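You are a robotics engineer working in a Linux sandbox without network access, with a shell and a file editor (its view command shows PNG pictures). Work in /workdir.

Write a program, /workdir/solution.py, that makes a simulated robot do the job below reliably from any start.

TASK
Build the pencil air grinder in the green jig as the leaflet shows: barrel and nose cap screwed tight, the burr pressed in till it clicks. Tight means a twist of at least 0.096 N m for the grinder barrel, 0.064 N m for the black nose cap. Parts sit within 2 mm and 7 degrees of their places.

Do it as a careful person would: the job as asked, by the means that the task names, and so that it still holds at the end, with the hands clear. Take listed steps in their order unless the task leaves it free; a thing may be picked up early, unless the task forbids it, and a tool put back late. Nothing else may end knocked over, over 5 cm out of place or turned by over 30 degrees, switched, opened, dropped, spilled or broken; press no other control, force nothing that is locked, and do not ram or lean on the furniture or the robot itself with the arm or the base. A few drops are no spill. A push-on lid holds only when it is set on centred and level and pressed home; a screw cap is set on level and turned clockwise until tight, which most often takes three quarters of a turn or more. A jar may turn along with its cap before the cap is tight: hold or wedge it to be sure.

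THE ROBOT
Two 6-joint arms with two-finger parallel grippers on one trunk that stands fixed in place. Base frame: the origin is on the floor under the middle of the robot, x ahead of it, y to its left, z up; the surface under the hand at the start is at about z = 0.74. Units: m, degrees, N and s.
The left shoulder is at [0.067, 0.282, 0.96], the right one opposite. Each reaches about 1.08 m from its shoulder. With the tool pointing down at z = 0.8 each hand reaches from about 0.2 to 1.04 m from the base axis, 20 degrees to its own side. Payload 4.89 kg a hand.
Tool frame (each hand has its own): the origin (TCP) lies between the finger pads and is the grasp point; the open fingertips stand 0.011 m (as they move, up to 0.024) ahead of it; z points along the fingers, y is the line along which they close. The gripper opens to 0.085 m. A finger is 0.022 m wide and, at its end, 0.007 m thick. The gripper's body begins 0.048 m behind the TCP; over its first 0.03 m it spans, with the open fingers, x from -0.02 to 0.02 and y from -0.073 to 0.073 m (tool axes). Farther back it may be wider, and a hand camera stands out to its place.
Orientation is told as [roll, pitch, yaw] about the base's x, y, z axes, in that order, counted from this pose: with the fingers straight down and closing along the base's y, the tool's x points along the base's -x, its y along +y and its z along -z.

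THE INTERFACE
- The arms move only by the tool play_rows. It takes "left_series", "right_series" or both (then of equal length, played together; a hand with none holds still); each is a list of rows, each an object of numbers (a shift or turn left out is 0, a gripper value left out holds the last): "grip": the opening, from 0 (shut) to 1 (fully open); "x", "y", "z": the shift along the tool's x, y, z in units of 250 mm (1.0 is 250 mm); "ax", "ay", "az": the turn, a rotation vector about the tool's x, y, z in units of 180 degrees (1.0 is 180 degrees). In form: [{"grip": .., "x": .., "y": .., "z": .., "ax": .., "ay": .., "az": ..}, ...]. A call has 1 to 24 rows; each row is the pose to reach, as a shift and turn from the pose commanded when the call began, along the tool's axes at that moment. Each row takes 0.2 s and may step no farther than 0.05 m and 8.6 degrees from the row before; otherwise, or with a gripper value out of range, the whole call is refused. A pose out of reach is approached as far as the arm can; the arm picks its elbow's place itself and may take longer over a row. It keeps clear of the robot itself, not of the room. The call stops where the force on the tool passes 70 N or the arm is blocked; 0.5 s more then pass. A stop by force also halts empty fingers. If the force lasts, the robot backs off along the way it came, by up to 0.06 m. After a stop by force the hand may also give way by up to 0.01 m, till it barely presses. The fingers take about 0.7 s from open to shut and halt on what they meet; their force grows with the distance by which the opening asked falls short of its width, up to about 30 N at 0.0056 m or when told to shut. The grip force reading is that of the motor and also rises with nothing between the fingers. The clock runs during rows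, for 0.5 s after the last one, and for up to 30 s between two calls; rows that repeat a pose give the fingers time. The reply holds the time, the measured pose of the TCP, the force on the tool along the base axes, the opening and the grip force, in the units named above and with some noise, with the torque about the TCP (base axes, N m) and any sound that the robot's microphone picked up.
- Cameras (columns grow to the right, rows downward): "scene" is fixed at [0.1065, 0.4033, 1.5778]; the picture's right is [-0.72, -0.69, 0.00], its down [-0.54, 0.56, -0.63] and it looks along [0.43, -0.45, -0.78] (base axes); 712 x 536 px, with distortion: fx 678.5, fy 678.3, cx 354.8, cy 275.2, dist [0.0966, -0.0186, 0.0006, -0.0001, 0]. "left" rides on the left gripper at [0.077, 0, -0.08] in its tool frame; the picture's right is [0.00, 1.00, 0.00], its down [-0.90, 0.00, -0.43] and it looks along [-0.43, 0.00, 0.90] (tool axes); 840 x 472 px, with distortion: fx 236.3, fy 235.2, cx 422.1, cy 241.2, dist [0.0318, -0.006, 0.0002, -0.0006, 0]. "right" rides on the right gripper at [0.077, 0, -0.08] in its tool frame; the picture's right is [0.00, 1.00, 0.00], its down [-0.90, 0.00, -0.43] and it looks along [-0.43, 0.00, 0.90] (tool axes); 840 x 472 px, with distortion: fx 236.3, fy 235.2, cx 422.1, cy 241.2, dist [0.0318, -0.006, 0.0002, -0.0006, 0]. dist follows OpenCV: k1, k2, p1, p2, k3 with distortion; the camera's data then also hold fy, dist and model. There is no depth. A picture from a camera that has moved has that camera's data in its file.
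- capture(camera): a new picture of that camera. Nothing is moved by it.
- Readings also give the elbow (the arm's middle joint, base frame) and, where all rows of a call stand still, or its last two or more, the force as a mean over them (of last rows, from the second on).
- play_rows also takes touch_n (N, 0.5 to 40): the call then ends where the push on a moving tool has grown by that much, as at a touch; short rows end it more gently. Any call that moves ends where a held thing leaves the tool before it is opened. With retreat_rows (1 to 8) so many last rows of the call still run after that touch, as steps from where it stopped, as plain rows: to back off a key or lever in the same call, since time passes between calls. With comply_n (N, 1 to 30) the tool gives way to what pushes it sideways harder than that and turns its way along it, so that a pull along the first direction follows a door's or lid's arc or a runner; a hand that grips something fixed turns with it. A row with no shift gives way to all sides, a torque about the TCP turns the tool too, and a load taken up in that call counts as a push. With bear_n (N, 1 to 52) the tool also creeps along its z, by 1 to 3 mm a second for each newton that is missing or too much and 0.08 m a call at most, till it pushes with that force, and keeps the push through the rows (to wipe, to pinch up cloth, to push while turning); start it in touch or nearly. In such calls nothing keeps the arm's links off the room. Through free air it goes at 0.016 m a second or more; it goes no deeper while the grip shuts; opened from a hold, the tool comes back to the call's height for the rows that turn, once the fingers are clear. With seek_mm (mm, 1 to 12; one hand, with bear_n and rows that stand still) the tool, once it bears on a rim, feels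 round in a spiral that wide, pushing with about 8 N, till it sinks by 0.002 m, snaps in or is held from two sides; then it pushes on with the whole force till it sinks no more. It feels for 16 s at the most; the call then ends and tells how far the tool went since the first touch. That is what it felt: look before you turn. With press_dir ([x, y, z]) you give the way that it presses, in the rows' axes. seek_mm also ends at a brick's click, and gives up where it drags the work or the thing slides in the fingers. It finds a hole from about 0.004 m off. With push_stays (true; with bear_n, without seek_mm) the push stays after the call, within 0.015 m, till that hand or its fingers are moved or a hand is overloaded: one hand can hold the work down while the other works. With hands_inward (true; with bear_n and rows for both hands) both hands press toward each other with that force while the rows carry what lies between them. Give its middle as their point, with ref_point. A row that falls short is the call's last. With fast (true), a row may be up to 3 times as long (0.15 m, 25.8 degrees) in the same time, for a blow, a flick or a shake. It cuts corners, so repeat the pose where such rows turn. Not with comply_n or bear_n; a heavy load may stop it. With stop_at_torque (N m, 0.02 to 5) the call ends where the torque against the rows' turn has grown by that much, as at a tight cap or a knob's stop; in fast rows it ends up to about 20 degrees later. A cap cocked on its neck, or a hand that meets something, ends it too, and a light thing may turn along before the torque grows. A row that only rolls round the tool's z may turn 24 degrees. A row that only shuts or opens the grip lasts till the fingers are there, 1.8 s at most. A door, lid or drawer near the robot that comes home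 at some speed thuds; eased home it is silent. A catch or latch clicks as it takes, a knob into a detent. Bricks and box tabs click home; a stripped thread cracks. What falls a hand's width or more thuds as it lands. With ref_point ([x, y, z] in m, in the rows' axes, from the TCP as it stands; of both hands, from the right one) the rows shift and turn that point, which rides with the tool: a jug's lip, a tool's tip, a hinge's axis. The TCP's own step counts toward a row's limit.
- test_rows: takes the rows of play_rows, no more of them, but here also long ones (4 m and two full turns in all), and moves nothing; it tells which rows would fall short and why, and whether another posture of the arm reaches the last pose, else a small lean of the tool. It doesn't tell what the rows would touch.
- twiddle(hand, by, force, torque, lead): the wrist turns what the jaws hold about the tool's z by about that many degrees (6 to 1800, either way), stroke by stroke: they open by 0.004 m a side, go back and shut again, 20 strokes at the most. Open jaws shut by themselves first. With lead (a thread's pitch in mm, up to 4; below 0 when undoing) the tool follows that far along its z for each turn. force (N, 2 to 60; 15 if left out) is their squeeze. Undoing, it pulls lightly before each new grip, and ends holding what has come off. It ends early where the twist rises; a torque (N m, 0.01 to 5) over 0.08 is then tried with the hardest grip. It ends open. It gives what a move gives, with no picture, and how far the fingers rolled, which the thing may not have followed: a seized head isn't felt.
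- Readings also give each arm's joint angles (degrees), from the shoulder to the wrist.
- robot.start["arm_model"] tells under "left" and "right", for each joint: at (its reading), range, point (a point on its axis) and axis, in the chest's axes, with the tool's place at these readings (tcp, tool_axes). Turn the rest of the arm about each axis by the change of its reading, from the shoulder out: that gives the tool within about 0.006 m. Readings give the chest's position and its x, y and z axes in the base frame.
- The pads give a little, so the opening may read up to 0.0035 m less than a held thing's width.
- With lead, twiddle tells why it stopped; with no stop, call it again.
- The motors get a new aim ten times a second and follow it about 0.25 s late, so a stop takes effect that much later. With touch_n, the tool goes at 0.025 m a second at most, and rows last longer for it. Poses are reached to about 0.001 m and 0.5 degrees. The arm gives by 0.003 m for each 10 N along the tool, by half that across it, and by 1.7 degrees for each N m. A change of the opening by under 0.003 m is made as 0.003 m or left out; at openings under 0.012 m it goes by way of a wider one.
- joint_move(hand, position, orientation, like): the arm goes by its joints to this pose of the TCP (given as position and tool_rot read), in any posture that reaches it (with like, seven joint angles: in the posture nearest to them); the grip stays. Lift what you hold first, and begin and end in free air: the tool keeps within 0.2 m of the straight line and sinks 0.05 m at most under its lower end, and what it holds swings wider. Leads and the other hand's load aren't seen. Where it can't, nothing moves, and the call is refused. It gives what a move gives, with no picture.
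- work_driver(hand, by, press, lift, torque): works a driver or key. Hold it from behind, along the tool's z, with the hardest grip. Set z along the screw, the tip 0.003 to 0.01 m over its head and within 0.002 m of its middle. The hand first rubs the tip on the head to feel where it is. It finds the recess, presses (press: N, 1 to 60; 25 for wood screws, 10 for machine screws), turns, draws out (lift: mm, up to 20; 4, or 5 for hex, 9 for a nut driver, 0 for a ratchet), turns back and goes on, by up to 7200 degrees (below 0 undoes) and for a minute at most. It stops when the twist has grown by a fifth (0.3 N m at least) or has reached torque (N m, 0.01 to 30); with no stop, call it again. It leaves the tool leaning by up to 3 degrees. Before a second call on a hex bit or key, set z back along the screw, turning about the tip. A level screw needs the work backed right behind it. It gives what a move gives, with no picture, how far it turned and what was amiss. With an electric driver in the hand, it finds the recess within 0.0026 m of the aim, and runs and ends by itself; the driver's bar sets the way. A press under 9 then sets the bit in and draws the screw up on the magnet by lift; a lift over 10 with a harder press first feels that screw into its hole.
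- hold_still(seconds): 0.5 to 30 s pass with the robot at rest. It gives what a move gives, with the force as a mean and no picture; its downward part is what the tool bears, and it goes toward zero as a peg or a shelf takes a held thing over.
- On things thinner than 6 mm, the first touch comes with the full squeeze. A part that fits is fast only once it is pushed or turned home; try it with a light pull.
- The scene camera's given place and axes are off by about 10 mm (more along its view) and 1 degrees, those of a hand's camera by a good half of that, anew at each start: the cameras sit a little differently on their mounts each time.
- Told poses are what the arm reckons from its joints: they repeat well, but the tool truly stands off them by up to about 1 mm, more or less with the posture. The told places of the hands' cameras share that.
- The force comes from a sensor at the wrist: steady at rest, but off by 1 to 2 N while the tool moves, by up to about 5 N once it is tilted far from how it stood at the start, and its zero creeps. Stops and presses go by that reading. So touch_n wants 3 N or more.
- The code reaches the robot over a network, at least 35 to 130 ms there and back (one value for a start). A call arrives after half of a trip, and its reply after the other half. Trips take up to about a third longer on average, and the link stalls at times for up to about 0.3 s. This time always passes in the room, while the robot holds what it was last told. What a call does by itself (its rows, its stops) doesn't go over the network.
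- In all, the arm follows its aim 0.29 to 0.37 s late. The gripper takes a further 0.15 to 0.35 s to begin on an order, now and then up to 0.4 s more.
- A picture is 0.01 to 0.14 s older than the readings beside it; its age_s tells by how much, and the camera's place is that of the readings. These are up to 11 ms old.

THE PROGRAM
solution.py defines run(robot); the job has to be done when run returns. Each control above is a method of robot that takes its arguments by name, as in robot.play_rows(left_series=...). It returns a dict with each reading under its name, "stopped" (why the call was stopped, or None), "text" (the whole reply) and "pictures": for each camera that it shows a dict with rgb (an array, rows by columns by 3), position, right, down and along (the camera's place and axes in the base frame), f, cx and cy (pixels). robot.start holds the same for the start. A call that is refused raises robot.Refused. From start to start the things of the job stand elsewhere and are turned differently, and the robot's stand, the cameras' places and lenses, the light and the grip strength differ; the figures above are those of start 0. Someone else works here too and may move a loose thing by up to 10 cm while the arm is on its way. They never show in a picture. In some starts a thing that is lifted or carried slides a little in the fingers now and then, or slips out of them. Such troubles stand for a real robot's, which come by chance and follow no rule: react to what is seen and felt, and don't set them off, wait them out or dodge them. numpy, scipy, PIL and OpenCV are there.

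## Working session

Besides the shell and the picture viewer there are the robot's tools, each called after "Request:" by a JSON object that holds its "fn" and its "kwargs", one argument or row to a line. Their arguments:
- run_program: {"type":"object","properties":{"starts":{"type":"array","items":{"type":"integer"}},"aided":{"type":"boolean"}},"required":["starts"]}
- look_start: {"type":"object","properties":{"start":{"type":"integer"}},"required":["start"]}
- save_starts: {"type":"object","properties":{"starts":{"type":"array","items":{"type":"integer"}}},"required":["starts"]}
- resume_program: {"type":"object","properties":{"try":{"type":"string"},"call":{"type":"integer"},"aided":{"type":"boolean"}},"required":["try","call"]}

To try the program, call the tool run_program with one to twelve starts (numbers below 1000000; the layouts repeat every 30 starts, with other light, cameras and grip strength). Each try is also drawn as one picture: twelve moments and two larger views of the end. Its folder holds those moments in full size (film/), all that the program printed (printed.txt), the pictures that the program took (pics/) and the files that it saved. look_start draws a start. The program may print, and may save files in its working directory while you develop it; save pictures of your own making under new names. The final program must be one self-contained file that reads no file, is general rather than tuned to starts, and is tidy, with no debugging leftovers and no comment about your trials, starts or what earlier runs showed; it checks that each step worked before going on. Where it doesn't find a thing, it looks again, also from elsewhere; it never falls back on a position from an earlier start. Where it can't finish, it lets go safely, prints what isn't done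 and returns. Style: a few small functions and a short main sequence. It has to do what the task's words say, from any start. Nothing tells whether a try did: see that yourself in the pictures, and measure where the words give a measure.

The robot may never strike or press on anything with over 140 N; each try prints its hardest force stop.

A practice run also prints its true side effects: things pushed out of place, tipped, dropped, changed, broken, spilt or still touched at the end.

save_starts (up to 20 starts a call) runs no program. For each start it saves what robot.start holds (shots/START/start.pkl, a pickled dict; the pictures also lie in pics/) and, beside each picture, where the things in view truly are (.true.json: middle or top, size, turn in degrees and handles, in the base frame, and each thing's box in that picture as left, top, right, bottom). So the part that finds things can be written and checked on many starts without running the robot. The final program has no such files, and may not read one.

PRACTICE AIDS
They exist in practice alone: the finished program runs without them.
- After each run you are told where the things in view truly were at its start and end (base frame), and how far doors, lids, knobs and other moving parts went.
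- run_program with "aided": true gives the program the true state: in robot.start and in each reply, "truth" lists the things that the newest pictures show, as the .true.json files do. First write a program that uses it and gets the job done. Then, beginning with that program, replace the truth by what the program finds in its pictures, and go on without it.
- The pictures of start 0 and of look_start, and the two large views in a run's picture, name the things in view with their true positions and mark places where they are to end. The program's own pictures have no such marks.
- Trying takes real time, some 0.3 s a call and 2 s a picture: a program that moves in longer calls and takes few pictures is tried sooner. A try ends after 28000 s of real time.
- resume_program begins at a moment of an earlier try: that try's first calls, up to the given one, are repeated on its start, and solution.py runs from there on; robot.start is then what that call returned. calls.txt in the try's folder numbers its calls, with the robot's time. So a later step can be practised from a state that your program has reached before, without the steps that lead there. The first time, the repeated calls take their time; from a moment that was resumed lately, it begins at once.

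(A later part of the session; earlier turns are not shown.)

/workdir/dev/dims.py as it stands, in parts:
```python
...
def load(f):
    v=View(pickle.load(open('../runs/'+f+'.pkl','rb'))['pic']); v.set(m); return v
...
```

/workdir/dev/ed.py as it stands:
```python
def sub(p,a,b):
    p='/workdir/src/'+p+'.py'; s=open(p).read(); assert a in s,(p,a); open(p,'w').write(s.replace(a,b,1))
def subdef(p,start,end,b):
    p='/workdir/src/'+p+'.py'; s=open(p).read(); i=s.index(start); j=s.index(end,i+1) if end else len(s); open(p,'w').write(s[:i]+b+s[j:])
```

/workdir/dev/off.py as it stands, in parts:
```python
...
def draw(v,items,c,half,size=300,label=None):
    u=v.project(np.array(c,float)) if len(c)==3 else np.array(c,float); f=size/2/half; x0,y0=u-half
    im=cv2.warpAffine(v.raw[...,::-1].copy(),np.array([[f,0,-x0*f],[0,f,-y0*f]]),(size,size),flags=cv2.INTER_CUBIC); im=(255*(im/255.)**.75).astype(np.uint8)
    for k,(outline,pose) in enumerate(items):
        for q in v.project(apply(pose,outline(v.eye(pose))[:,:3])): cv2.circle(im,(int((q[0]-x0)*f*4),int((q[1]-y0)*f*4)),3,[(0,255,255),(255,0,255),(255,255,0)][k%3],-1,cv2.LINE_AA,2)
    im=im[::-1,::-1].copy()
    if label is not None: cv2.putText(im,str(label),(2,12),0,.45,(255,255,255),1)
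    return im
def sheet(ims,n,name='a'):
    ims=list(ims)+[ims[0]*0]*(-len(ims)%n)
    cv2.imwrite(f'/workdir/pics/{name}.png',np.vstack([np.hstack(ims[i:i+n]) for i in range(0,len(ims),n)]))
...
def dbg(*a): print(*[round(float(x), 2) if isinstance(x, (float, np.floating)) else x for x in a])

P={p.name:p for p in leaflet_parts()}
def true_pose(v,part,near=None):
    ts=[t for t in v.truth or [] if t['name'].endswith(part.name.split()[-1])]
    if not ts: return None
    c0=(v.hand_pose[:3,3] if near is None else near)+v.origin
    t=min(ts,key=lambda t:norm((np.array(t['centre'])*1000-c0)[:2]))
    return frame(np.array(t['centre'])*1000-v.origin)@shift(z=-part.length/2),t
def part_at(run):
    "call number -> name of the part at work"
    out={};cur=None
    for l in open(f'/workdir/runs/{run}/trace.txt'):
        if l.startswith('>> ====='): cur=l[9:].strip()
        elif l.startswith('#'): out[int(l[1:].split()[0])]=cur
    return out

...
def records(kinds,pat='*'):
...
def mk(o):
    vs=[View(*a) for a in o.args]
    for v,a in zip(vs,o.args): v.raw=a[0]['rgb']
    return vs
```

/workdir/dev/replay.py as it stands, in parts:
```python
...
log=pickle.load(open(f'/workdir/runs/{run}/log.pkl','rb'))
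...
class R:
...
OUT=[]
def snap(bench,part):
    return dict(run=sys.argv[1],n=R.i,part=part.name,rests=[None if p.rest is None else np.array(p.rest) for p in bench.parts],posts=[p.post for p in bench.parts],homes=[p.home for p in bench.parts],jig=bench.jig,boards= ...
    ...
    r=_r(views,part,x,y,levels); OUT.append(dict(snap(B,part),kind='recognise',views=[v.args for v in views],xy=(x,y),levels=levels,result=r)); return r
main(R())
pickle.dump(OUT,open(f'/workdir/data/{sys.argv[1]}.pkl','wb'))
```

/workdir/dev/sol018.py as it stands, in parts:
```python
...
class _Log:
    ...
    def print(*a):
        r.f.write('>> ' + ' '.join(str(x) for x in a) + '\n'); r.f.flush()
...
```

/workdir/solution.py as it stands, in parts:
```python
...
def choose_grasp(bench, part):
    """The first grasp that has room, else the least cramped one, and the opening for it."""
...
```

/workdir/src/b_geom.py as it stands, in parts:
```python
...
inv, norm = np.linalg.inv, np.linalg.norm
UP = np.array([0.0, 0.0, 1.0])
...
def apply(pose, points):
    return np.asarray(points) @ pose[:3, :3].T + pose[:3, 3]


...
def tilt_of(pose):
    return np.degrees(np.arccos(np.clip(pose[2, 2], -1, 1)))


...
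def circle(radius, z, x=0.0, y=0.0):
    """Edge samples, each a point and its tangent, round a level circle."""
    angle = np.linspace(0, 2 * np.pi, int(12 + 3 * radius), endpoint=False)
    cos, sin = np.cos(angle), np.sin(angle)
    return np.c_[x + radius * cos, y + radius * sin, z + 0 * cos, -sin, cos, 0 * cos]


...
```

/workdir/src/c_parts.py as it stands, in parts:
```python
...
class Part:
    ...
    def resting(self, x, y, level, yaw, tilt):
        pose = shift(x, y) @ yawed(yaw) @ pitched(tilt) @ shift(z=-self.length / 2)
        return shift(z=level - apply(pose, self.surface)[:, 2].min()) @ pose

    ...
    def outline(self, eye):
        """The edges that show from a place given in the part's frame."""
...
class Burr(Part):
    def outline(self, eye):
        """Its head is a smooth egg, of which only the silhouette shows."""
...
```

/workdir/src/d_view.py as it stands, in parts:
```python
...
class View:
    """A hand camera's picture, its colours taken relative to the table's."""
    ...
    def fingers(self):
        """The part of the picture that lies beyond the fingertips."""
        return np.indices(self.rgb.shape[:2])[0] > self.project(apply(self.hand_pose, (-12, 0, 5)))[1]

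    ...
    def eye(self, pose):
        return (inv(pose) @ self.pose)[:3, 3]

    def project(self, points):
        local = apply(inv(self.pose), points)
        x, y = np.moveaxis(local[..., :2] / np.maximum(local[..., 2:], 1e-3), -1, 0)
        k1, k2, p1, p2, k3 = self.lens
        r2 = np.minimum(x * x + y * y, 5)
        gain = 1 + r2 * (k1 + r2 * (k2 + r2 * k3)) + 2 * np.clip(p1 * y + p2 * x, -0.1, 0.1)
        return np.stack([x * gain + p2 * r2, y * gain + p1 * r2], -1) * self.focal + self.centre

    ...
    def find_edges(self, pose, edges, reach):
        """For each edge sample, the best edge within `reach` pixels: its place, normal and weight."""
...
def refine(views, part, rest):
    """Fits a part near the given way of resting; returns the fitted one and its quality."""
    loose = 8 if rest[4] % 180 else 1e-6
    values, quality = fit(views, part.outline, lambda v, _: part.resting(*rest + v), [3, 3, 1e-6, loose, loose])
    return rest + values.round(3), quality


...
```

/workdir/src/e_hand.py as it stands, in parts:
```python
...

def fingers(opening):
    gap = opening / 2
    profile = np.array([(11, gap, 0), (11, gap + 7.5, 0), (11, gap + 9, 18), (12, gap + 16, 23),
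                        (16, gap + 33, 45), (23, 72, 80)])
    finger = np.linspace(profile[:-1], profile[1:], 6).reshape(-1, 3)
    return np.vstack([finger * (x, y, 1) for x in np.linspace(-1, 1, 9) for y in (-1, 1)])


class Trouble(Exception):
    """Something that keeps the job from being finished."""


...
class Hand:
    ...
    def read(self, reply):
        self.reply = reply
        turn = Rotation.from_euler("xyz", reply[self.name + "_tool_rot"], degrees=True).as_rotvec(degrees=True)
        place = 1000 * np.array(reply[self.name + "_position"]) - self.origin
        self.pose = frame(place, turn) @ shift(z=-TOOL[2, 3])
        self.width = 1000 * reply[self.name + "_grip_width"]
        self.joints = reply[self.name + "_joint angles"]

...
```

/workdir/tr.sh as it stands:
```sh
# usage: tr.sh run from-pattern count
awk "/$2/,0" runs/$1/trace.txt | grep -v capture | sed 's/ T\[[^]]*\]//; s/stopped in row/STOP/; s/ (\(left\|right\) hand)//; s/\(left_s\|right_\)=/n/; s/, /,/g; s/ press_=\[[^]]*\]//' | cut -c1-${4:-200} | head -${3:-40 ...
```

```bash
cd /workdir && cat dev/t1.py dev/off.py dev/moved.py; for r in 33 42 58; do python dev/moved.py 021_start$r; done; sh tr.sh 021_start58 '===== red' 32 150 | grep -v '^#'
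```

```text
exec(open('/workdir/dev/off.py').read())
ims=[]
for arg in sys.argv[1:]:
    run,name,a,b=arg.split(':')
    vs=kept(run); pa=part_at(run); p=P[name]
    sel=[v for v in vs if pa.get(v.n)==name and 'axis' not in v.tag and true_pose(v,p)][int(a):int(b) if b else None]
    for v in sel:
        t=true_pose(v,p)
        ims.append(draw(v,[],apply(t[0],p.length/2*UP),35+p.length*1.3,210,f'{run[-2:]} {v.n} {v.tag.replace("look_down<","")[:8]} {t[1]["tilt"]}'))
sheet(ims,6)
import glob,pickle,sys,os
exec(''.join(open(f).read() for f in sorted(glob.glob('/workdir/src/*.py'))))
np.set_printoptions(precision=2,suppress=True,linewidth=170)
class Fake:
    def __init__(s,start): s.start=start
    def capture(s,camera): return s.r
def views_of(run,mounts={}):
    log=pickle.load(open(glob.glob(f'/workdir/runs/{run}'+'*'*(run[-1]!='/'))[0]+'/log.pkl','rb'))
    f=Fake(log[0][2]); H={n:Hand(f,n) for n in('left','right')}; out={}; i=0
    for n,kw,r in log[1:]:
        if r is None: continue
        i+=1
        if 'left_position' in r:
            for h in H.values(): h.read(r)
        if n=='capture' and kw['camera'] in H:
            f.r=r; h=H[kw['camera']]; h.mount=mounts.get(h.name,CAMERA); v=h.look(); v.raw=r['pictures'][h.name]['rgb']; v.truth=r.get('truth'); v.name=h.name; v.width=h.width; v.pic=r['pictures'][h.name]; v.other=H['left' if h.name=='right' else 'right'].pose; v.gf=h.reply[h.name+'_grasp_force']; out[i]=v
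    return out
def draw(v,items,c,half,size=300,label=None):
    u=v.project(np.array(c,float)) if len(c)==3 else np.array(c,float); f=size/2/half; x0,y0=u-half
    im=cv2.warpAffine(v.raw[...,::-1].copy(),np.array([[f,0,-x0*f],[0,f,-y0*f]]),(size,size),flags=cv2.INTER_CUBIC); im=(255*(im/255.)**.75).astype(np.uint8)
    for k,(outline,pose) in enumerate(items):
        for q in v.project(apply(pose,outline(v.eye(pose))[:,:3])): cv2.circle(im,(int((q[0]-x0)*f*4),int((q[1]-y0)*f*4)),3,[(0,255,255),(255,0,255),(255,255,0)][k%3],-1,cv2.LINE_AA,2)
    im=im[::-1,::-1].copy()
    if label is not None: cv2.putText(im,str(label),(2,12),0,.45,(255,255,255),1)
    return im
def sheet(ims,n,name='a'):
    ims=list(ims)+[ims[0]*0]*(-len(ims)%n)
    cv2.imwrite(f'/workdir/pics/{name}.png',np.vstack([np.hstack(ims[i:i+n]) for i in range(0,len(ims),n)]))
M0={'right':CAMERA@frame([3.9,-1.26,-2.9],[.36,.76,.29]),'left':CAMERA@frame([1.48,-.64,6.7],[-.225,.52,-.36])}
M1={'right':M0['right']@frame([.55,.1,.2],[.04,-.1,.03]),'left':M0['left']@frame([.9,.2,1.55],[.28,-.25,.2])}

def kept(run):
    d=f'/workdir/runs/{run}/'; log=[l for l in pickle.load(open(d+'log.pkl','rb')) if l[2] is not None]; out=[]
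    for tag,name,n,hp,mount,origin,*more in pickle.load(open(d+'keep.pkl','rb')):
        r=log[n][2]; v=View(r['pictures'][name],hp,mount); v.raw=r['pictures'][name]['rgb']; v.tag,v.name,v.n,v.origin=tag,name,n,origin
        v.truth=r.get('truth'); v.truth0=log[0][2].get('truth'); v.held=more[0] if more else None; out.append(v)
    return out

def dbg(*a): print(*[round(float(x), 2) if isinstance(x, (float, np.floating)) else x for x in a])

P={p.name:p for p in leaflet_parts()}
def true_pose(v,part,near=None):
    ts=[t for t in v.truth or [] if t['name'].endswith(part.name.split()[-1])]
    if not ts: return None
    c0=(v.hand_pose[:3,3] if near is None else near)+v.origin
    t=min(ts,key=lambda t:norm((np.array(t['centre'])*1000-c0)[:2]))
    return frame(np.array(t['centre'])*1000-v.origin)@shift(z=-part.length/2),t
def part_at(run):
    "call number -> name of the part at work"
    out={};cur=None
    for l in open(f'/workdir/runs/{run}/trace.txt'):
        if l.startswith('>> ====='): cur=l[9:].strip()
        elif l.startswith('#'): out[int(l[1:].split()[0])]=cur
    return out

class Obj: pass
def records(kinds,pat='*'):
    for f in sorted(glob.glob(f'/workdir/data/{pat}.pkl')):
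        for r in pickle.load(open(f,'rb')):
            if r['kind'] not in kinds: continue
            b=Bench.__new__(Bench); b.parts=leaflet_parts(); b.jig,b.boards,b.backdrop=r['jig'],r['boards'],r['backdrop']
            for p,rest,post,home in zip(b.parts,r['rests'],r['posts'],r['homes']): p.rest,p.post,p.home=rest,post,home
            o=Obj(); o.__dict__.update(r); o.bench=b; o.part=next(p for p in b.parts if p.name==r['part']); o.args=r['views']
            ts=[t for t in r['truth'] or [] if t['name'].endswith(o.part.name.split()[-1])]
            if 'seal' in o.part.name:
                other=next(p for p in b.parts if 'seal' in p.name and p is not o.part)
                ts=[t for t in ts if norm((np.array(t['centre'])*1000-r['origin'])[:2]-other.rest[:2])>8]
            o.true=np.array(ts[0]['centre'])*1000-r['origin'] if ts else None; o.tilt=ts[0]['tilt'] if ts else None
            o.id=f"{r['run'][1:3]}.{r['run'][9:]}#{r['n']}"
            yield o
def mk(o):
    vs=[View(*a) for a in o.args]
    for v,a in zip(vs,o.args): v.raw=a[0]['rgb']
    return vs
import pickle,sys,numpy as np,glob
for d in sorted(x for a in sys.argv[1:] for x in glob.glob(f'/workdir/runs/{a}')):
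    log=[l for l in pickle.load(open(d+'/log.pkl','rb')) if l[2] is not None]; last={}; cur=None; pa={}
    for l in open(d+'/trace.txt'):
        if l.startswith('>> ====='): cur=l[9:].strip()
        elif l.startswith('#'): pa[int(l[1:].split()[0])]=cur
    for n,(name,kw,r) in enumerate(log):
        for t in r.get('truth') or []:
            if 'seal' in t['name'].split(): continue
            s=np.r_[1000*np.array(t['centre']),t.get('tilt',0)]
            if t['name'] in last and (abs(s-last[t['name']][1])>(2,2,2,3)).any() and not t['name'].endswith((pa.get(n) or 'x').split()[-1]) and not t['name'].endswith((pa.get(last[t['name']][0]) or 'x').split()[-1]):
                print(d[-11:],t['name'],'between',last[t['name']][0],n,(s-last[t['name']][1]).round(1),'at work:',pa.get(n))
            last[t['name']]=n,s
021_start33 red end plate between 413 414 [-1. -1.  0.  4.] at work: rotor
021_start33 red end plate between 414 415 [ 0.  0.  0. -4.] at work: rotor
021_start42 red end plate between 333 334 [0. 1. 0. 4.] at work: rotor
021_start42 red end plate between 335 336 [ 0.  0.  0. -4.] at work: rotor
021_start42 vaned rotor between 417 418 [-4. -1.  0. -1.] at work: brass liner
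021_start42 vaned rotor between 422 423 [4. 2. 0. 0.] at work: brass liner
021_start42 vaned rotor between 427 428 [-3. -3.  0. -2.] at work: brass liner
021_start42 vaned rotor between 432 433 [1. 3. 0. 2.] at work: brass liner
021_start42 vaned rotor between 437 438 [ 0. -5.  0. -2.] at work: brass liner
021_start42 vaned rotor between 442 443 [-1.  4.  0.  2.] at work: brass liner
021_start42 vaned rotor between 447 448 [ 3. -3.  0. -2.] at work: brass liner
>> ===== red end plate
>> axis [0.56 0.27] 0.72
>>    truth-est inlet stem [-0.3 -0.4 -0.4] tilt 0 0.0 yaw -147.0
>> confirm [ 0.   -0.19  0.    0.    0.  ] 1.0
>> pre [115.15 -59.04   0.     0.     0.  ] 0.0
>> confirm [1.97 2.06 0.   0.   0.  ] 0.0
>> axis [-0.06 -0.46] 0.64
>>    truth-est inlet stem [ 0.3  0.3 -0.4] tilt 0 0.0 yaw -147.0
>> confirm [0.11 0.37 0.   0.   0.  ] 0.0
>> strays [[82.0,-108.0,0.48]]
>> strays [[82.0,-108.0,0.45]]
>> recognise [[0.88,0.88,81.19,-107.58,0.0,0.0,0.0],[0.63,0.93,81.63,-107.78,0.0,157.46,5.55],[0.63,0.93,81.55,-107.56,0.0,184.91,3.95]]
>>    truth-est red end plate [0.3 0.6 0.4] tilt 0 0.0 yaw -166.0
>> confirm [-0.15 -0.06  0.    0.    0.  ] 1.0
>> pre [  81.74 -107.85    0.      0.      0.  ] 0.93
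>>    truth-est red end plate [-0.1  0.8  0.4] tilt 0 0.0 yaw -166.0
```

```bash
cd /workdir && for a in 58:rotor 49:rotor 35:barrel; do echo == $a; sh tr.sh 021_start${a%:*} "===== ${a#*:}" 200 220 | grep -E 'recognise|truth-est|confirm|DROP' | head -14; done
```

```text
== 58:rotor
>>    truth-est red end plate [ 0.3  0.5 -0.4] tilt 0 0.0 yaw -166.0
>> confirm [-0.96 -0.54  0.    0.    0.  ] 0.79
>>    truth-est rotor [-0.4  0.1 -0.4] tilt 0 0.0 yaw -126.0
>> DROPPED
>> recognise [[0.2,0.2,-80.46,121.7,0.0,0.0,180.0],[0.19,0.32,-82.16,109.55,12.0,77.66,10.47],[0.18,0.18,-80.85,121.79,24.0,0.0,180.0]]
>>    truth-est rotor [-10.3  -5.8  14.6] tilt 15 180.0 yaw -147.0
>> recognise [[0.23,0.23,-77.93,98.79,12.0,321.26,84.56],[0.22,0.22,-76.53,99.59,0.0,323.74,85.44],[0.21,0.21,-77.06,101.1,24.0,324.27,86.05]]
>>    truth-est rotor [-12.8  17.1  32.4] tilt 15 84.56 yaw -147.0
>> recognise [[0.23,0.33,-91.17,116.59,12.0,328.65,11.4],[0.23,0.33,-93.04,116.12,21.0,324.73,14.52],[0.21,0.21,-68.99,132.03,12.0,28.34,96.0]]
>>    truth-est rotor [ 0.4 -0.7  2.9] tilt 15 11.4 yaw -147.0
>> recognise [[0.16,0.16,-75.11,106.6,24.0,0.0,180.0],[0.16,0.16,-74.5,104.74,21.0,0.0,0.0],[0.15,0.15,-74.9,106.44,0.0,0.0,0.0]]
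>>    truth-est rotor [-15.6   9.3  -9.4] tilt 15 180.0 yaw -147.0
== 49:rotor
>>    truth-est red end plate [-0.2 -0.6 -0.2] tilt 0 0.0 yaw -1.0
>> confirm [-0.94  1.    0.    0.    0.  ] 0.42
>> confirm [0.75 0.72 0.   0.   0.  ] 0.44
>> recognise [[0.32,0.32,-144.85,11.8,12.0,0.0,180.0],[0.28,0.28,-146.07,11.8,15.0,0.0,180.0],[0.28,0.28,-145.37,13.3,12.0,0.0,0.0]]
>>    truth-est rotor [ 4.  -0.2  2.8] tilt 12 180.0 yaw -128.0
>> recognise [[0.31,0.31,-140.73,11.52,15.0,0.0,0.0],[0.3,0.42,-138.57,12.31,12.0,147.83,10.66],[0.28,0.28,-140.26,10.43,0.0,0.0,0.0]]
>>    truth-est rotor [-0.1  0.1 -0.2] tilt 12 0.0 yaw -128.0
>> recognise [[0.34,0.44,-141.56,12.02,15.0,165.16,11.82],[0.29,0.29,-146.81,15.99,0.0,324.24,92.48],[0.29,0.39,-142.06,12.17,21.0,165.39,13.29]]
>>    truth-est rotor [ 0.7 -0.4  0.1] tilt 12 11.82 yaw -128.0
>> recognise [[0.27,0.37,-154.78,9.69,15.0,16.29,30.6],[0.25,0.35,-149.67,9.86,12.0,37.55,12.65],[0.24,0.24,-142.43,9.6,12.0,0.0,180.0]]
>>    truth-est rotor [13.9  1.9  3.9] tilt 12 30.6 yaw -128.0
== 35:barrel
>>    truth-est rotor [-0.5 -0.1 -0.5] tilt 0 0.0 yaw -85.0
>> confirm [ 1.02 -0.16  0.    0.    0.  ] 0.83
>>    truth-est barrel [-0.1  0.9 -1. ] tilt 0 0.0 yaw -82.0
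>> DROPPED
>> recognise [[0.39,0.39,-1.89,-149.52,12.0,0.0,0.0],[0.29,0.39,-3.07,-143.24,12.0,277.65,12.1],[0.27,0.37,-2.62,-143.2,21.0,279.09,12.23]]
>>    truth-est barrel [-0.1  1.5 -1. ] tilt 0 0.0 yaw -58.0
```

```bash
cd /workdir && cat > dev/t1.py <<'E'
exec(open('/workdir/dev/off.py').read())
ims=[]
for arg in sys.argv[1:]:
    run,name,a,b=arg.split(':')
    pa=part_at(run); p=P[name]
    d=f'/workdir/runs/{run}/'; log=[l for l in pickle.load(open(d+'log.pkl','rb')) if l[2] is not None]
    ks=[k for k in pickle.load(open(d+'keep.pkl','rb')) if pa.get(k[2])==name and 'axis' not in k[0]]
    for tag,hn,n,hp,mount,origin,*more in ks[int(a):int(b) if b else None]:
        r=log[n][2]; v=View(r['pictures'][hn],hp,mount); v.raw=r['pictures'][hn]['rgb']; v.truth=r.get('truth'); v.origin=origin
        t=true_pose(v,p)
        if t: ims.append(draw(v,[],apply(t[0],p.length/2*UP),35+p.length*1.3,250,f'{run[-2:]} {n} {tag.replace("look_down<","")[:8]} {t[1]["tilt"]}'))
    del log
sheet(ims,5)
E
python dev/t1.py "021_start58:rotor:3:8" "021_start49:rotor:3:8" "021_start35:barrel:3:7" "021_start33:rotor:6:8" "021_start38:bearing:6:8" "021_start46:first seal:6:8"
```

```text
(no output)
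```

View /workdir/pics/a.png

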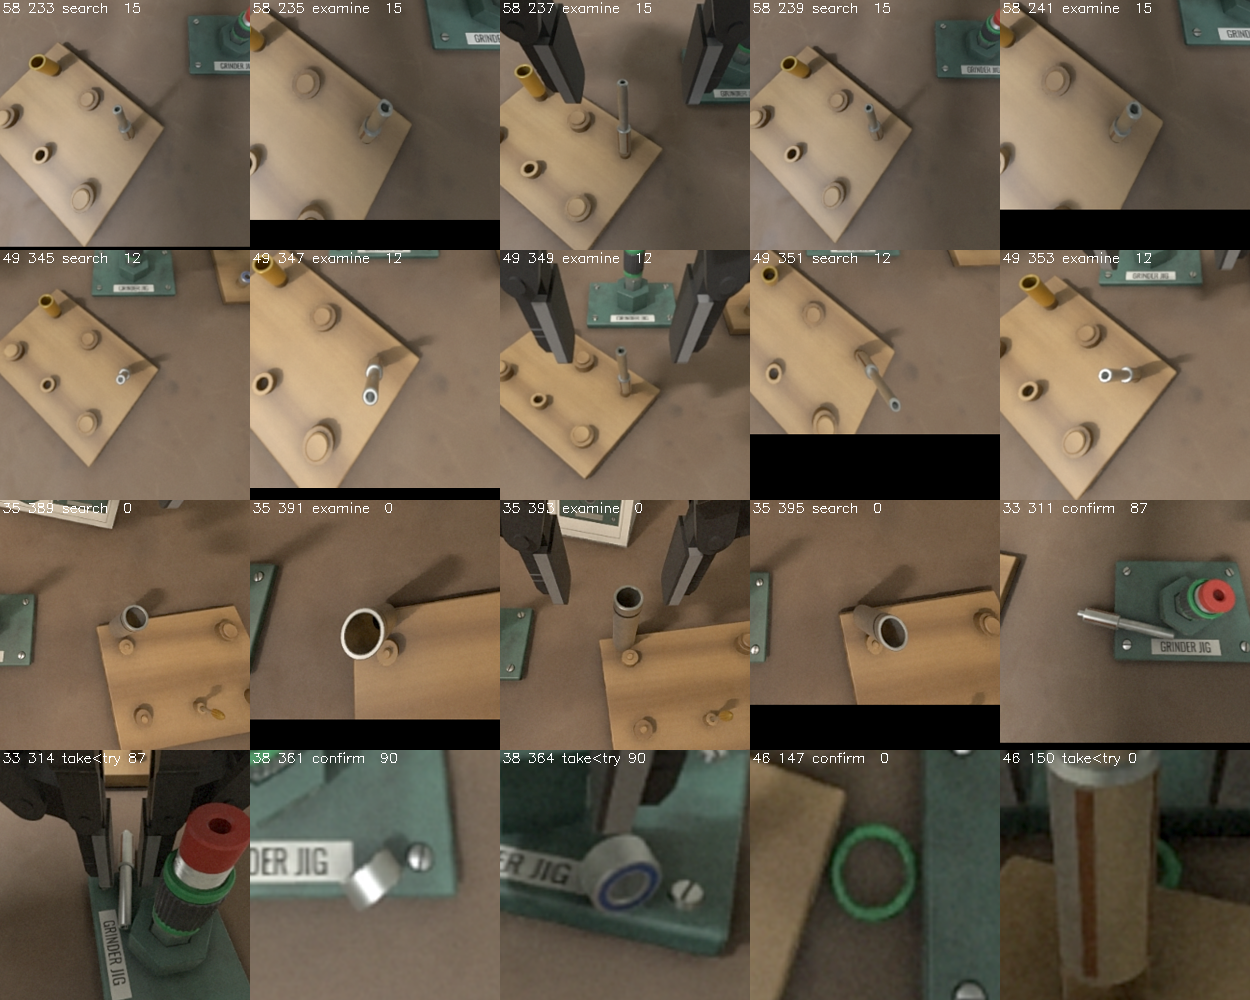

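```bash
cd /workdir && cp solution.py dev/sol021.py && python dev/moved.py 021_start49; cat >> dev/replay.py <<'E'
E
python - <<'E'
s=open('/workdir/dev/replay.py').read()
if '_cg' not in s:
    s=s.replace("main(R())","_cg=choose_grasp\ndef choose_grasp(bench,part):\n    r=_cg(bench,part); OUT.append(dict(snap(bench,part),kind='grasp',views=[],result=r,reply={k:v for k,v in bench.hand.reply.items() if k!='pictures'},model=log[0][2]['arm_model'])); return r\nmain(R())")
    open('/workdir/dev/replay.py','w').write(s)
E
for r in 33 38 46 49 58 35; do python dev/replay.py 021_start$r /workdir/dev/sol021.py; done; ls -la data | tail -20; sh tr.sh 021_start38 '===== bearing' 70 170 | tail -42
```

```text
021_start49 vaned rotor between 93 94 [-7.  2.  0. 12.] at work: inlet stem
real 35 cpu 35
real 40 cpu 40
real 30 cpu 30
real 54 cpu 54
real 43 cpu 43
real 38 cpu 38
drwxr-xr-x 10 agent agent     4096 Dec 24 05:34 ..
-rw-r--r--  1 agent agent 58243802 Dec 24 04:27 018_start37.pkl
-rw-r--r--  1 agent agent 29606391 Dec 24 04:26 018_start41.pkl
-rw-r--r--  1 agent agent 90461898 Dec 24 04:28 018_start44.pkl
-rw-r--r--  1 agent agent 54663345 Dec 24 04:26 018_start45.pkl
-rw-r--r--  1 agent agent 37959777 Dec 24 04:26 018_start47.pkl
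-rw-r--r--  1 agent agent 94043065 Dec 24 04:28 018_start51.pkl
-rw-r--r--  1 agent agent 45119272 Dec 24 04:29 018_start52.pkl
-rw-r--r--  1 agent agent 37959469 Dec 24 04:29 018_start53.pkl
-rw-r--r--  1 agent agent 36765178 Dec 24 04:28 018_start54.pkl
-rw-r--r--  1 agent agent 64210531 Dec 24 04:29 018_start55.pkl
-rw-r--r--  1 agent agent 40344554 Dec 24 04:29 018_start56.pkl
-rw-r--r--  1 agent agent 33184526 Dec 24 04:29 018_start57.pkl
-rw-r--r--  1 agent agent 35715009 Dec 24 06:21 021_start33.pkl
-rw-r--r--  1 agent agent 51195950 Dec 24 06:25 021_start35.pkl
-rw-r--r--  1 agent agent 28578164 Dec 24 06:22 021_start38.pkl
-rw-r--r--  1 agent agent 22545029 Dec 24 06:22 021_start46.pkl
-rw-r--r--  1 agent agent 61915676 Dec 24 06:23 021_start49.pkl
-rw-r--r--  1 agent agent 47564829 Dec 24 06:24 021_start58.pkl
drwxr-xr-x  2 agent agent     4096 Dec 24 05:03 conf
#358  n10 t612.3 r [676.5,-25.8,922.1] [0.0,-0.1,0.2] F[-0.3,0.1,-0.4] w50.4 g0.0 
>> axis [-0.64 -0.21] 1.0
>>    truth-est rotor [ 0.6 -0.2  0.1] tilt 0 0.0 yaw -124.0
#360  n4 t614.6 r [647.5,-37.1,871.2] [0.0,-0.2,-0.3] F[1.1,-0.2,0.6] w29.3 g0.0 
>> confirm [-0.04  0.58  0.   -1.81 -1.57] 0.89
>> CRAMPED 862.87
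#362  n9 t617.5 r [558.3,-37.7,935.4] [0.2,-15.0,16.5] F[0.3,1.2,0.7] w24.4 g0.0 
#363  n7 t619.6 r [557.7,-37.0,794.9] [0.2,-14.9,16.5] F[-0.5,0.5,1.1] w24.4 g0.2 
>> pre [-27.29  -9.85   0.   181.46  94.99] 0.59
>>    truth-est bearing [ -4.8 -21.4   7.2] tilt 90 91.9 yaw -54.0
#365  n2 t620.9 r [559.2,-37.2,789.0] [0.2,-14.9,16.5] F[-0.9,1.2,0.7] w24.4 g0.1 
#366  n9 touch_=4 t622.0 r [559.1,-37.2,788.2] [0.2,-14.9,16.5] F[-0.7,0.9,1.9] w24.4 g0.0 STOP 3: touch
#367  n1 t622.8 r [559.4,-37.1,788.9] [0.2,-14.9,16.5] F[-0.4,0.5,0.7] w24.4 g0.0 
>> MISSED
#368  n1 t623.7 r [559.4,-37.2,788.7] [0.2,-14.9,16.5] F[-0.5,0.4,0.8] w24.4 g0.1 
#369  n5 t625.4 r [559.6,-37.2,818.6] [0.2,-14.9,16.5] F[-0.3,0.4,0.4] w24.4 g0.1 
#370  n10 t628.1 r [676.0,-25.9,921.8] [0.0,0.2,0.0] F[-0.5,0.5,0.5] w24.4 g0.1 
>> axis [-0.61 -0.17] 1.0
>>    truth-est rotor [ 0.5 -0.3  0.1] tilt 0 0.0 yaw -124.0
#372  n4 t630.2 r [648.8,-36.7,870.9] [0.0,0.2,0.0] F[-0.2,0.8,0.8] w29.3 g0.0 
>> confirm [ 0.04 -0.01  0.    0.32 -0.81] 0.77
>> CRAMPED 998.63
#374  n9 t633.2 r [559.2,-37.6,934.9] [0.0,-15.2,14.7] F[0.3,1.3,0.6] w24.4 g0.1 
#375  n7 t635.3 r [560.0,-37.0,794.6] [0.0,-15.1,14.7] F[-0.4,0.3,0.4] w24.4 g0.0 
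>> pre [-26.68 -10.48   0.   185.09  94.72] 0.52
>>    truth-est bearing [ -4.9 -21.5   7.2] tilt 90 91.47 yaw -55.0
#377  n2 t636.5 r [559.8,-37.3,788.8] [0.0,-15.1,14.7] F[0.2,0.5,0.9] w24.4 g0.0 
#378  n9 touch_=4 t637.5 r [560.2,-37.0,788.1] [-0.1,-15.1,14.7] F[0.1,0.9,1.7] w24.4 g0.1 STOP 3: touch
#379  n1 t638.4 r [559.9,-37.2,789.0] [0.0,-15.1,14.7] F[0.2,0.7,0.5] w24.4 g0.1 
>> MISSED
#380  n1 t639.3 r [559.9,-37.2,789.1] [0.0,-15.1,14.7] F[0.2,0.7,0.7] w24.4 g0.1 
#381  n6 t641.2 r [559.5,-37.5,818.8] [0.0,-15.1,14.7] F[-0.4,0.5,0.1] w24.4 g0.1 
#382  n10 t643.9 r [676.0,-26.3,921.7] [-0.1,0.2,0.1] F[0.0,0.3,0.8] w24.4 g0.1 
>> axis [-0.66 -0.29] 1.0
>>    truth-est rotor [ 0.6 -0.2  0.1] tilt 0 0.0 yaw -124.0
#384  n4 t645.8 r [649.1,-36.2,870.7] [-0.1,0.2,0.1] F[0.0,0.9,0.3] w29.3 g0.0 
>> confirm [-0.1  -1.51  0.    0.25 -0.52] 0.76
>> CRAMPED 961.16
#386  n9 t648.8 r [559.5,-38.8,935.2] [-0.1,-14.8,14.8] F[-0.2,1.0,1.0] w24.4 g0.0 
#387  n7 t650.8 r [559.8,-38.6,794.9] [0.0,-15.1,14.7] F[-0.5,1.3,1.0] w24.4 g0.1 
>> pre [-26.95 -10.89   0.   184.03  95.03] 0.5
>>    truth-est bearing [ -4.8 -20.    7.2] tilt 90 91.21 yaw -55.0
```

```bash
cd /workdir && grep -E '^#9[345] ' runs/021_start49/trace.txt | cut -c1-220; (for r in 34 39 42; do python dev/replay.py 021_start$r /workdir/dev/sol021.py; done; for r in 43 48 50; do python dev/replay.py 021_start$r /workdir/dev/sol021.py; done; for r in 30 31 32; do python dev/replay.py 020_start$r /workdir/dev/sol021.py; done) 2>&1 | tail -12; cat dev/t8.py | head -40
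```

```text
#93  right_=8 t181.9 r [438.9, -145.4, 899.1] [-0.3, 65.6, 59.8] F[0.4, 1.3, -2.5] T[-0.28, 0.2, 0.07] w15.1 g22.0 
#94  right_=5 t183.5 r [438.8, -145.6, 806.6] [-0.4, 65.5, 59.7] F[-0.2, 1.3, -2.5] T[-0.29, 0.16, 0.15] w15.1 g21.5 
#95  right_=24 touch_=3 t187.7 r [438.9, -145.9, 791.5] [-0.3, 65.6, 59.7] F[0.8, 1.7, -0.7] T[-0.23, 0.18, 0.06] w15.1 g21.7 stopped in row 18 (right hand): touch
real 60 cpu 60
real 64 cpu 64
real 37 cpu 37
real 33 cpu 33
real 44 cpu 45
real 41 cpu 41
real 31 cpu 31
real 53 cpu 53
real 34 cpu 35
exec(open('/workdir/dev/off.py').read())
import time
def slid(part, held, x, z, pitch):
    pivot = (held @ shift(z=np.clip(inv(held)[2, 3] + 8, part.handle[0], part.length - 2)))[:3, 3]
    return frame(pivot) @ shift(x, 0, z) @ pitched(pitch) @ frame(-pivot) @ held
def track(part, held, before, after):
    edges = part.outline(before.eye(before.hand_pose @ held))
    edges = edges[abs(before.trace(before.hand_pose @ held, edges)[1][:, 0]) > 0.6]
    offsets = np.arange(-1.5, 1.6, 1)[:, None] * (0, 1)
    def texture(view, poses):
        pixels = view.project(np.array([apply(view.hand_pose @ pose, edges[:, :3]) for pose in poses]))
        slopes = [np.tanh(np.gradient(c, axis=0) / (view.channels[0] + 0.2) / 0.08) for c in view.channels]
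        values = np.hstack([view.sample(slope, pixels[:, :, None] + offsets).reshape(len(poses), -1) for slope in slopes])
        return values / norm(values, axis=1, keepdims=True)
    slides = np.array(list(product([0], np.arange(-16, 6.1, 0.4), range(-36, 37, 3))))
    like = texture(after, [slid(part, held, *s) for s in slides]) @ texture(before, [held])[0]
    z0 = np.argmin(norm(slides, axis=1)); pz = np.where(slides[:, 2] == 0, like, -1).argmax(); b = like.argmax()
    return like[z0], like[pz], slides[pz, 1], like[b], *slides[b, 1:]
R=[]
for run,name,a,b,t in pickle.load(open('/workdir/dev/pairs.pkl','rb')):
    A,B=View(*a[:3]),View(*b[:3]); t0=time.time()
    r=np.array(track(P[name],a[3],A,B)); R.append((name,r))
    if r[0]<.55 or abs(r[2])>.9 or abs(r[5])>3 or abs(t[1])>1.6 or abs(t[2])>2: print(run,name,b[4],r,t)
print(time.time()-t0)
for n in P: print(n,np.percentile([r[0] for k,r in R if k==n],[0,10,50]))
V=views_of('007_start0',M1); print(track(P['silencer'],shift(.5,0,2-7),V[251],V[257]))
```

```bash
cd /workdir && python - <<'E'
exec(open('/workdir/dev/ed.py').read())
subdef('e_hand', "def fingers(opening):", "class Trouble", '''def fingers(opening):
    gap = opening / 2
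    sizes = np.array([(11, 7.5, 0), (11, 9, 18), (12, 16, 23), (16, 33, 45), (23, 73 - gap, 80), (23, 73 - gap, 105)])
    section = np.mgrid[-1:1:7j, 0:1:7j, 1:2].reshape(3, -1).T
    finger = (np.linspace(sizes[:-1], sizes[1:], 5).reshape(-1, 1, 3) * section).reshape(-1, 3) + (0, gap, 0)
    return np.vstack([finger, finger * (1, -1, 1)])


''')
E
cat > dev/t9.py <<'E'
exec(open('/workdir/dev/off.py').read())
rows=[]
for o in records(['recognise']):
    rest,q=o.result
    if o.true is None: rows.append((o.id,o.part.name,q,None,None)); continue
    e=norm(apply(o.part.resting(*rest),o.part.length/2*UP)-o.true); t=tilt_of(o.part.resting(*rest))
    dt=abs(t-o.tilt) if len(o.part.sections)>1 else min(abs(t-o.tilt),abs(180-t-o.tilt))
    rows.append((o.id,o.part.name,q,e,dt,o.tilt,t,o.levels,rest[2]))
ok=[r for r in rows if r[3] is not None and r[3]<3.5 and r[4]<10]
print(len(rows),'right',len(ok),np.percentile([r[2] for r in ok],[0,2,5,10,25,50]))
for r in rows:
    if r not in ok or r[2]<.5: dbg('OK ' if r in ok else 'BAD',*r)
E
python dev/t9.py
```

```text
303 right 288 [0.33 0.52 0.56 0.6  0.66 0.75]
BAD 18.44#385 red end plate 0.54 2.12 10.05 95 84.95 [np.float64(0.0)] 0.0
BAD 18.44#484 brass liner 0.54 7.93 25.61 61 93.39 [np.float64(0.0), np.float64(12.0)] 12.0
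BAD 18.45#162 first seal 0.59 3.91 26.0 26 0.0 [np.float64(12.0), np.float64(21.0)] 12.0
OK  20.32#233 rotor 0.4 1.07 0.53 90 89.47 [np.float64(0.0)] 0.0
BAD 20.32#239 rotor 0.4 14.03 7.17 90 82.83 [np.float64(0.0), np.float64(8.0)] 8.0
OK  20.32#245 rotor 0.49 2.58 0.82 90 89.18 [np.float64(0.0)] 0.0
BAD 21.33#307 rotor 0.57 9.22 5.5 87 92.5 [np.float64(0.0), np.float64(8.0)] 0.0
BAD 21.34#371 rotor 0.52 4.52 1.62 90 88.38 [np.float64(0.0)] 0.0
OK  21.35#393 barrel 0.39 1.84 0.0 0 0.0 [np.float64(0.0), np.float64(12.0), np.float64(21.0), np.float64(24.0)] 12.0
BAD 21.38#357 bearing 0.62 22.77 1.67 90 91.67 [np.float64(0.0), np.float64(8.0)] 0.0
BAD 21.39#360 rotor 0.6 3.69 1.31 90 88.69 [np.float64(0.0)] 0.0
BAD 21.49#349 rotor 0.32 4.88 168.0 12 180.0 [np.float64(0.0), np.float64(12.0), 15, np.float64(21.0), np.float64(24.0)] 12.0
BAD 21.49#361 rotor 0.31 0.25 12.0 12 0.0 [np.float64(0.0), np.float64(12.0), 15, np.float64(21.0), np.float64(24.0)] 15.0
OK  21.49#367 rotor 0.44 0.83 0.18 12 11.82 [np.float64(0.0), np.float64(12.0), 15, np.float64(21.0), np.float64(24.0)] 15.0
BAD 21.49#375 rotor 0.37 14.59 18.6 12 30.6 [np.float64(0.0), np.float64(12.0), 15, np.float64(21.0), np.float64(24.0)] 15.0
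BAD 21.50#578 burr 0.54 3.95 0.44 22 21.56 [np.float64(12.0), np.float64(21.0), np.float64(24.0)] 21.0
BAD 21.58#237 rotor 0.2 18.77 165.0 15 180.0 [np.float64(0.0), np.float64(12.0), np.float64(21.0), np.float64(24.0)] 0.0
BAD 21.58#243 rotor 0.23 38.8 69.56 15 84.56 [np.float64(0.0), np.float64(12.0), np.float64(21.0), np.float64(24.0)] 12.0
OK  21.58#267 rotor 0.33 3.01 3.6 15 11.4 [np.float64(0.0), np.float64(12.0), np.float64(21.0), np.float64(24.0)] 12.0
BAD 21.58#281 rotor 0.16 20.46 165.0 15 180.0 [np.float64(0.0), np.float64(12.0), np.float64(21.0), np.float64(24.0)] 24.0
```

```bash
cd /workdir && cat > dev/t10.py <<'E'
exec(open('/workdir/dev/off.py').read())
ims=[]
for pat in '021_start58','021_start49','021_start35':
  for o in records(['recognise'],pat):
    if o.part.name not in('rotor','barrel'): continue
    vs=mk(o); foot=apply(o.bench.boards[1],(30,-55,15)); d=o.true-foot
    rest=np.array([*o.true[:2],15 if o.tilt else 12,np.degrees(np.arctan2(d[1],d[0])),o.tilt],float)
    r,q=refine(vs,o.part,rest); dbg(o.id,rest,r,q,[round(refine([v],o.part,r)[1],2) for v in vs])
    for v in vs:
        im=draw(v,[],o.true,70,300)
        pose=o.part.resting(*r); e=o.part.outline(v.eye(pose)); f,n,w=v.find_edges(pose,e,1.5); px=v.project(apply(pose,e[:,:3])); miss=abs(((px-f)*n).sum(1))
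        u=v.project(o.true)
        for p,ww,m in zip(px,w,miss):
            s=ww*(m<.7); q=299-(p-u+70)*300/140; cv2.circle(im,(int(q[0]),int(q[1])),1,(0,int(255*s),int(255*(1-s))),-1)
        ims.append(im)
sheet(ims[:4]+ims[8:12]+ims[-2:],5)
E
python dev/t10.py
```

```text
21.58#237 [-90.73 115.88  15.   -17.83  15.  ] [-90.52 116.39  15.    -9.13  14.59] 0.69 [0.77, 0.66]
21.58#243 [-90.73 115.88  15.   -17.83  15.  ] [-90.97 116.72  15.   -11.4   15.71] 0.59 [0.72, 0.61]
21.58#267 [-90.73 115.88  15.   -17.83  15.  ] [-90.64 116.4   15.    -8.67  14.86] 0.65 [0.8, 0.7]
21.58#281 [-90.73 115.88  15.   -17.83  15.  ] [-90.82 116.31  15.    -8.26  14.87] 0.64 [0.82, 0.63]
21.49#349 [-140.86   11.6    15.    167.54   12.  ] [-141.5    11.87   15.    161.76   11.43] 0.65 [0.67, 0.76]
21.49#361 [-140.86   11.6    15.    167.54   12.  ] [-141.35   11.93   15.    162.82   11.35] 0.64 [0.64, 0.7]
21.49#367 [-140.86   11.6    15.    167.54   12.  ] [-141.25   11.8    15.    161.64   11.32] 0.54 [0.47, 0.73]
21.49#375 [-140.86   11.6    15.    167.54   12.  ] [-141.42   11.72   15.    163.16   11.41] 0.62 [0.73, 0.75]
21.35#393 [  -2.03 -147.99   12.   -107.1     0.  ] [  -1.49 -148.78   12.   -107.1     0.  ] 0.68 [0.45, 0.91]
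```

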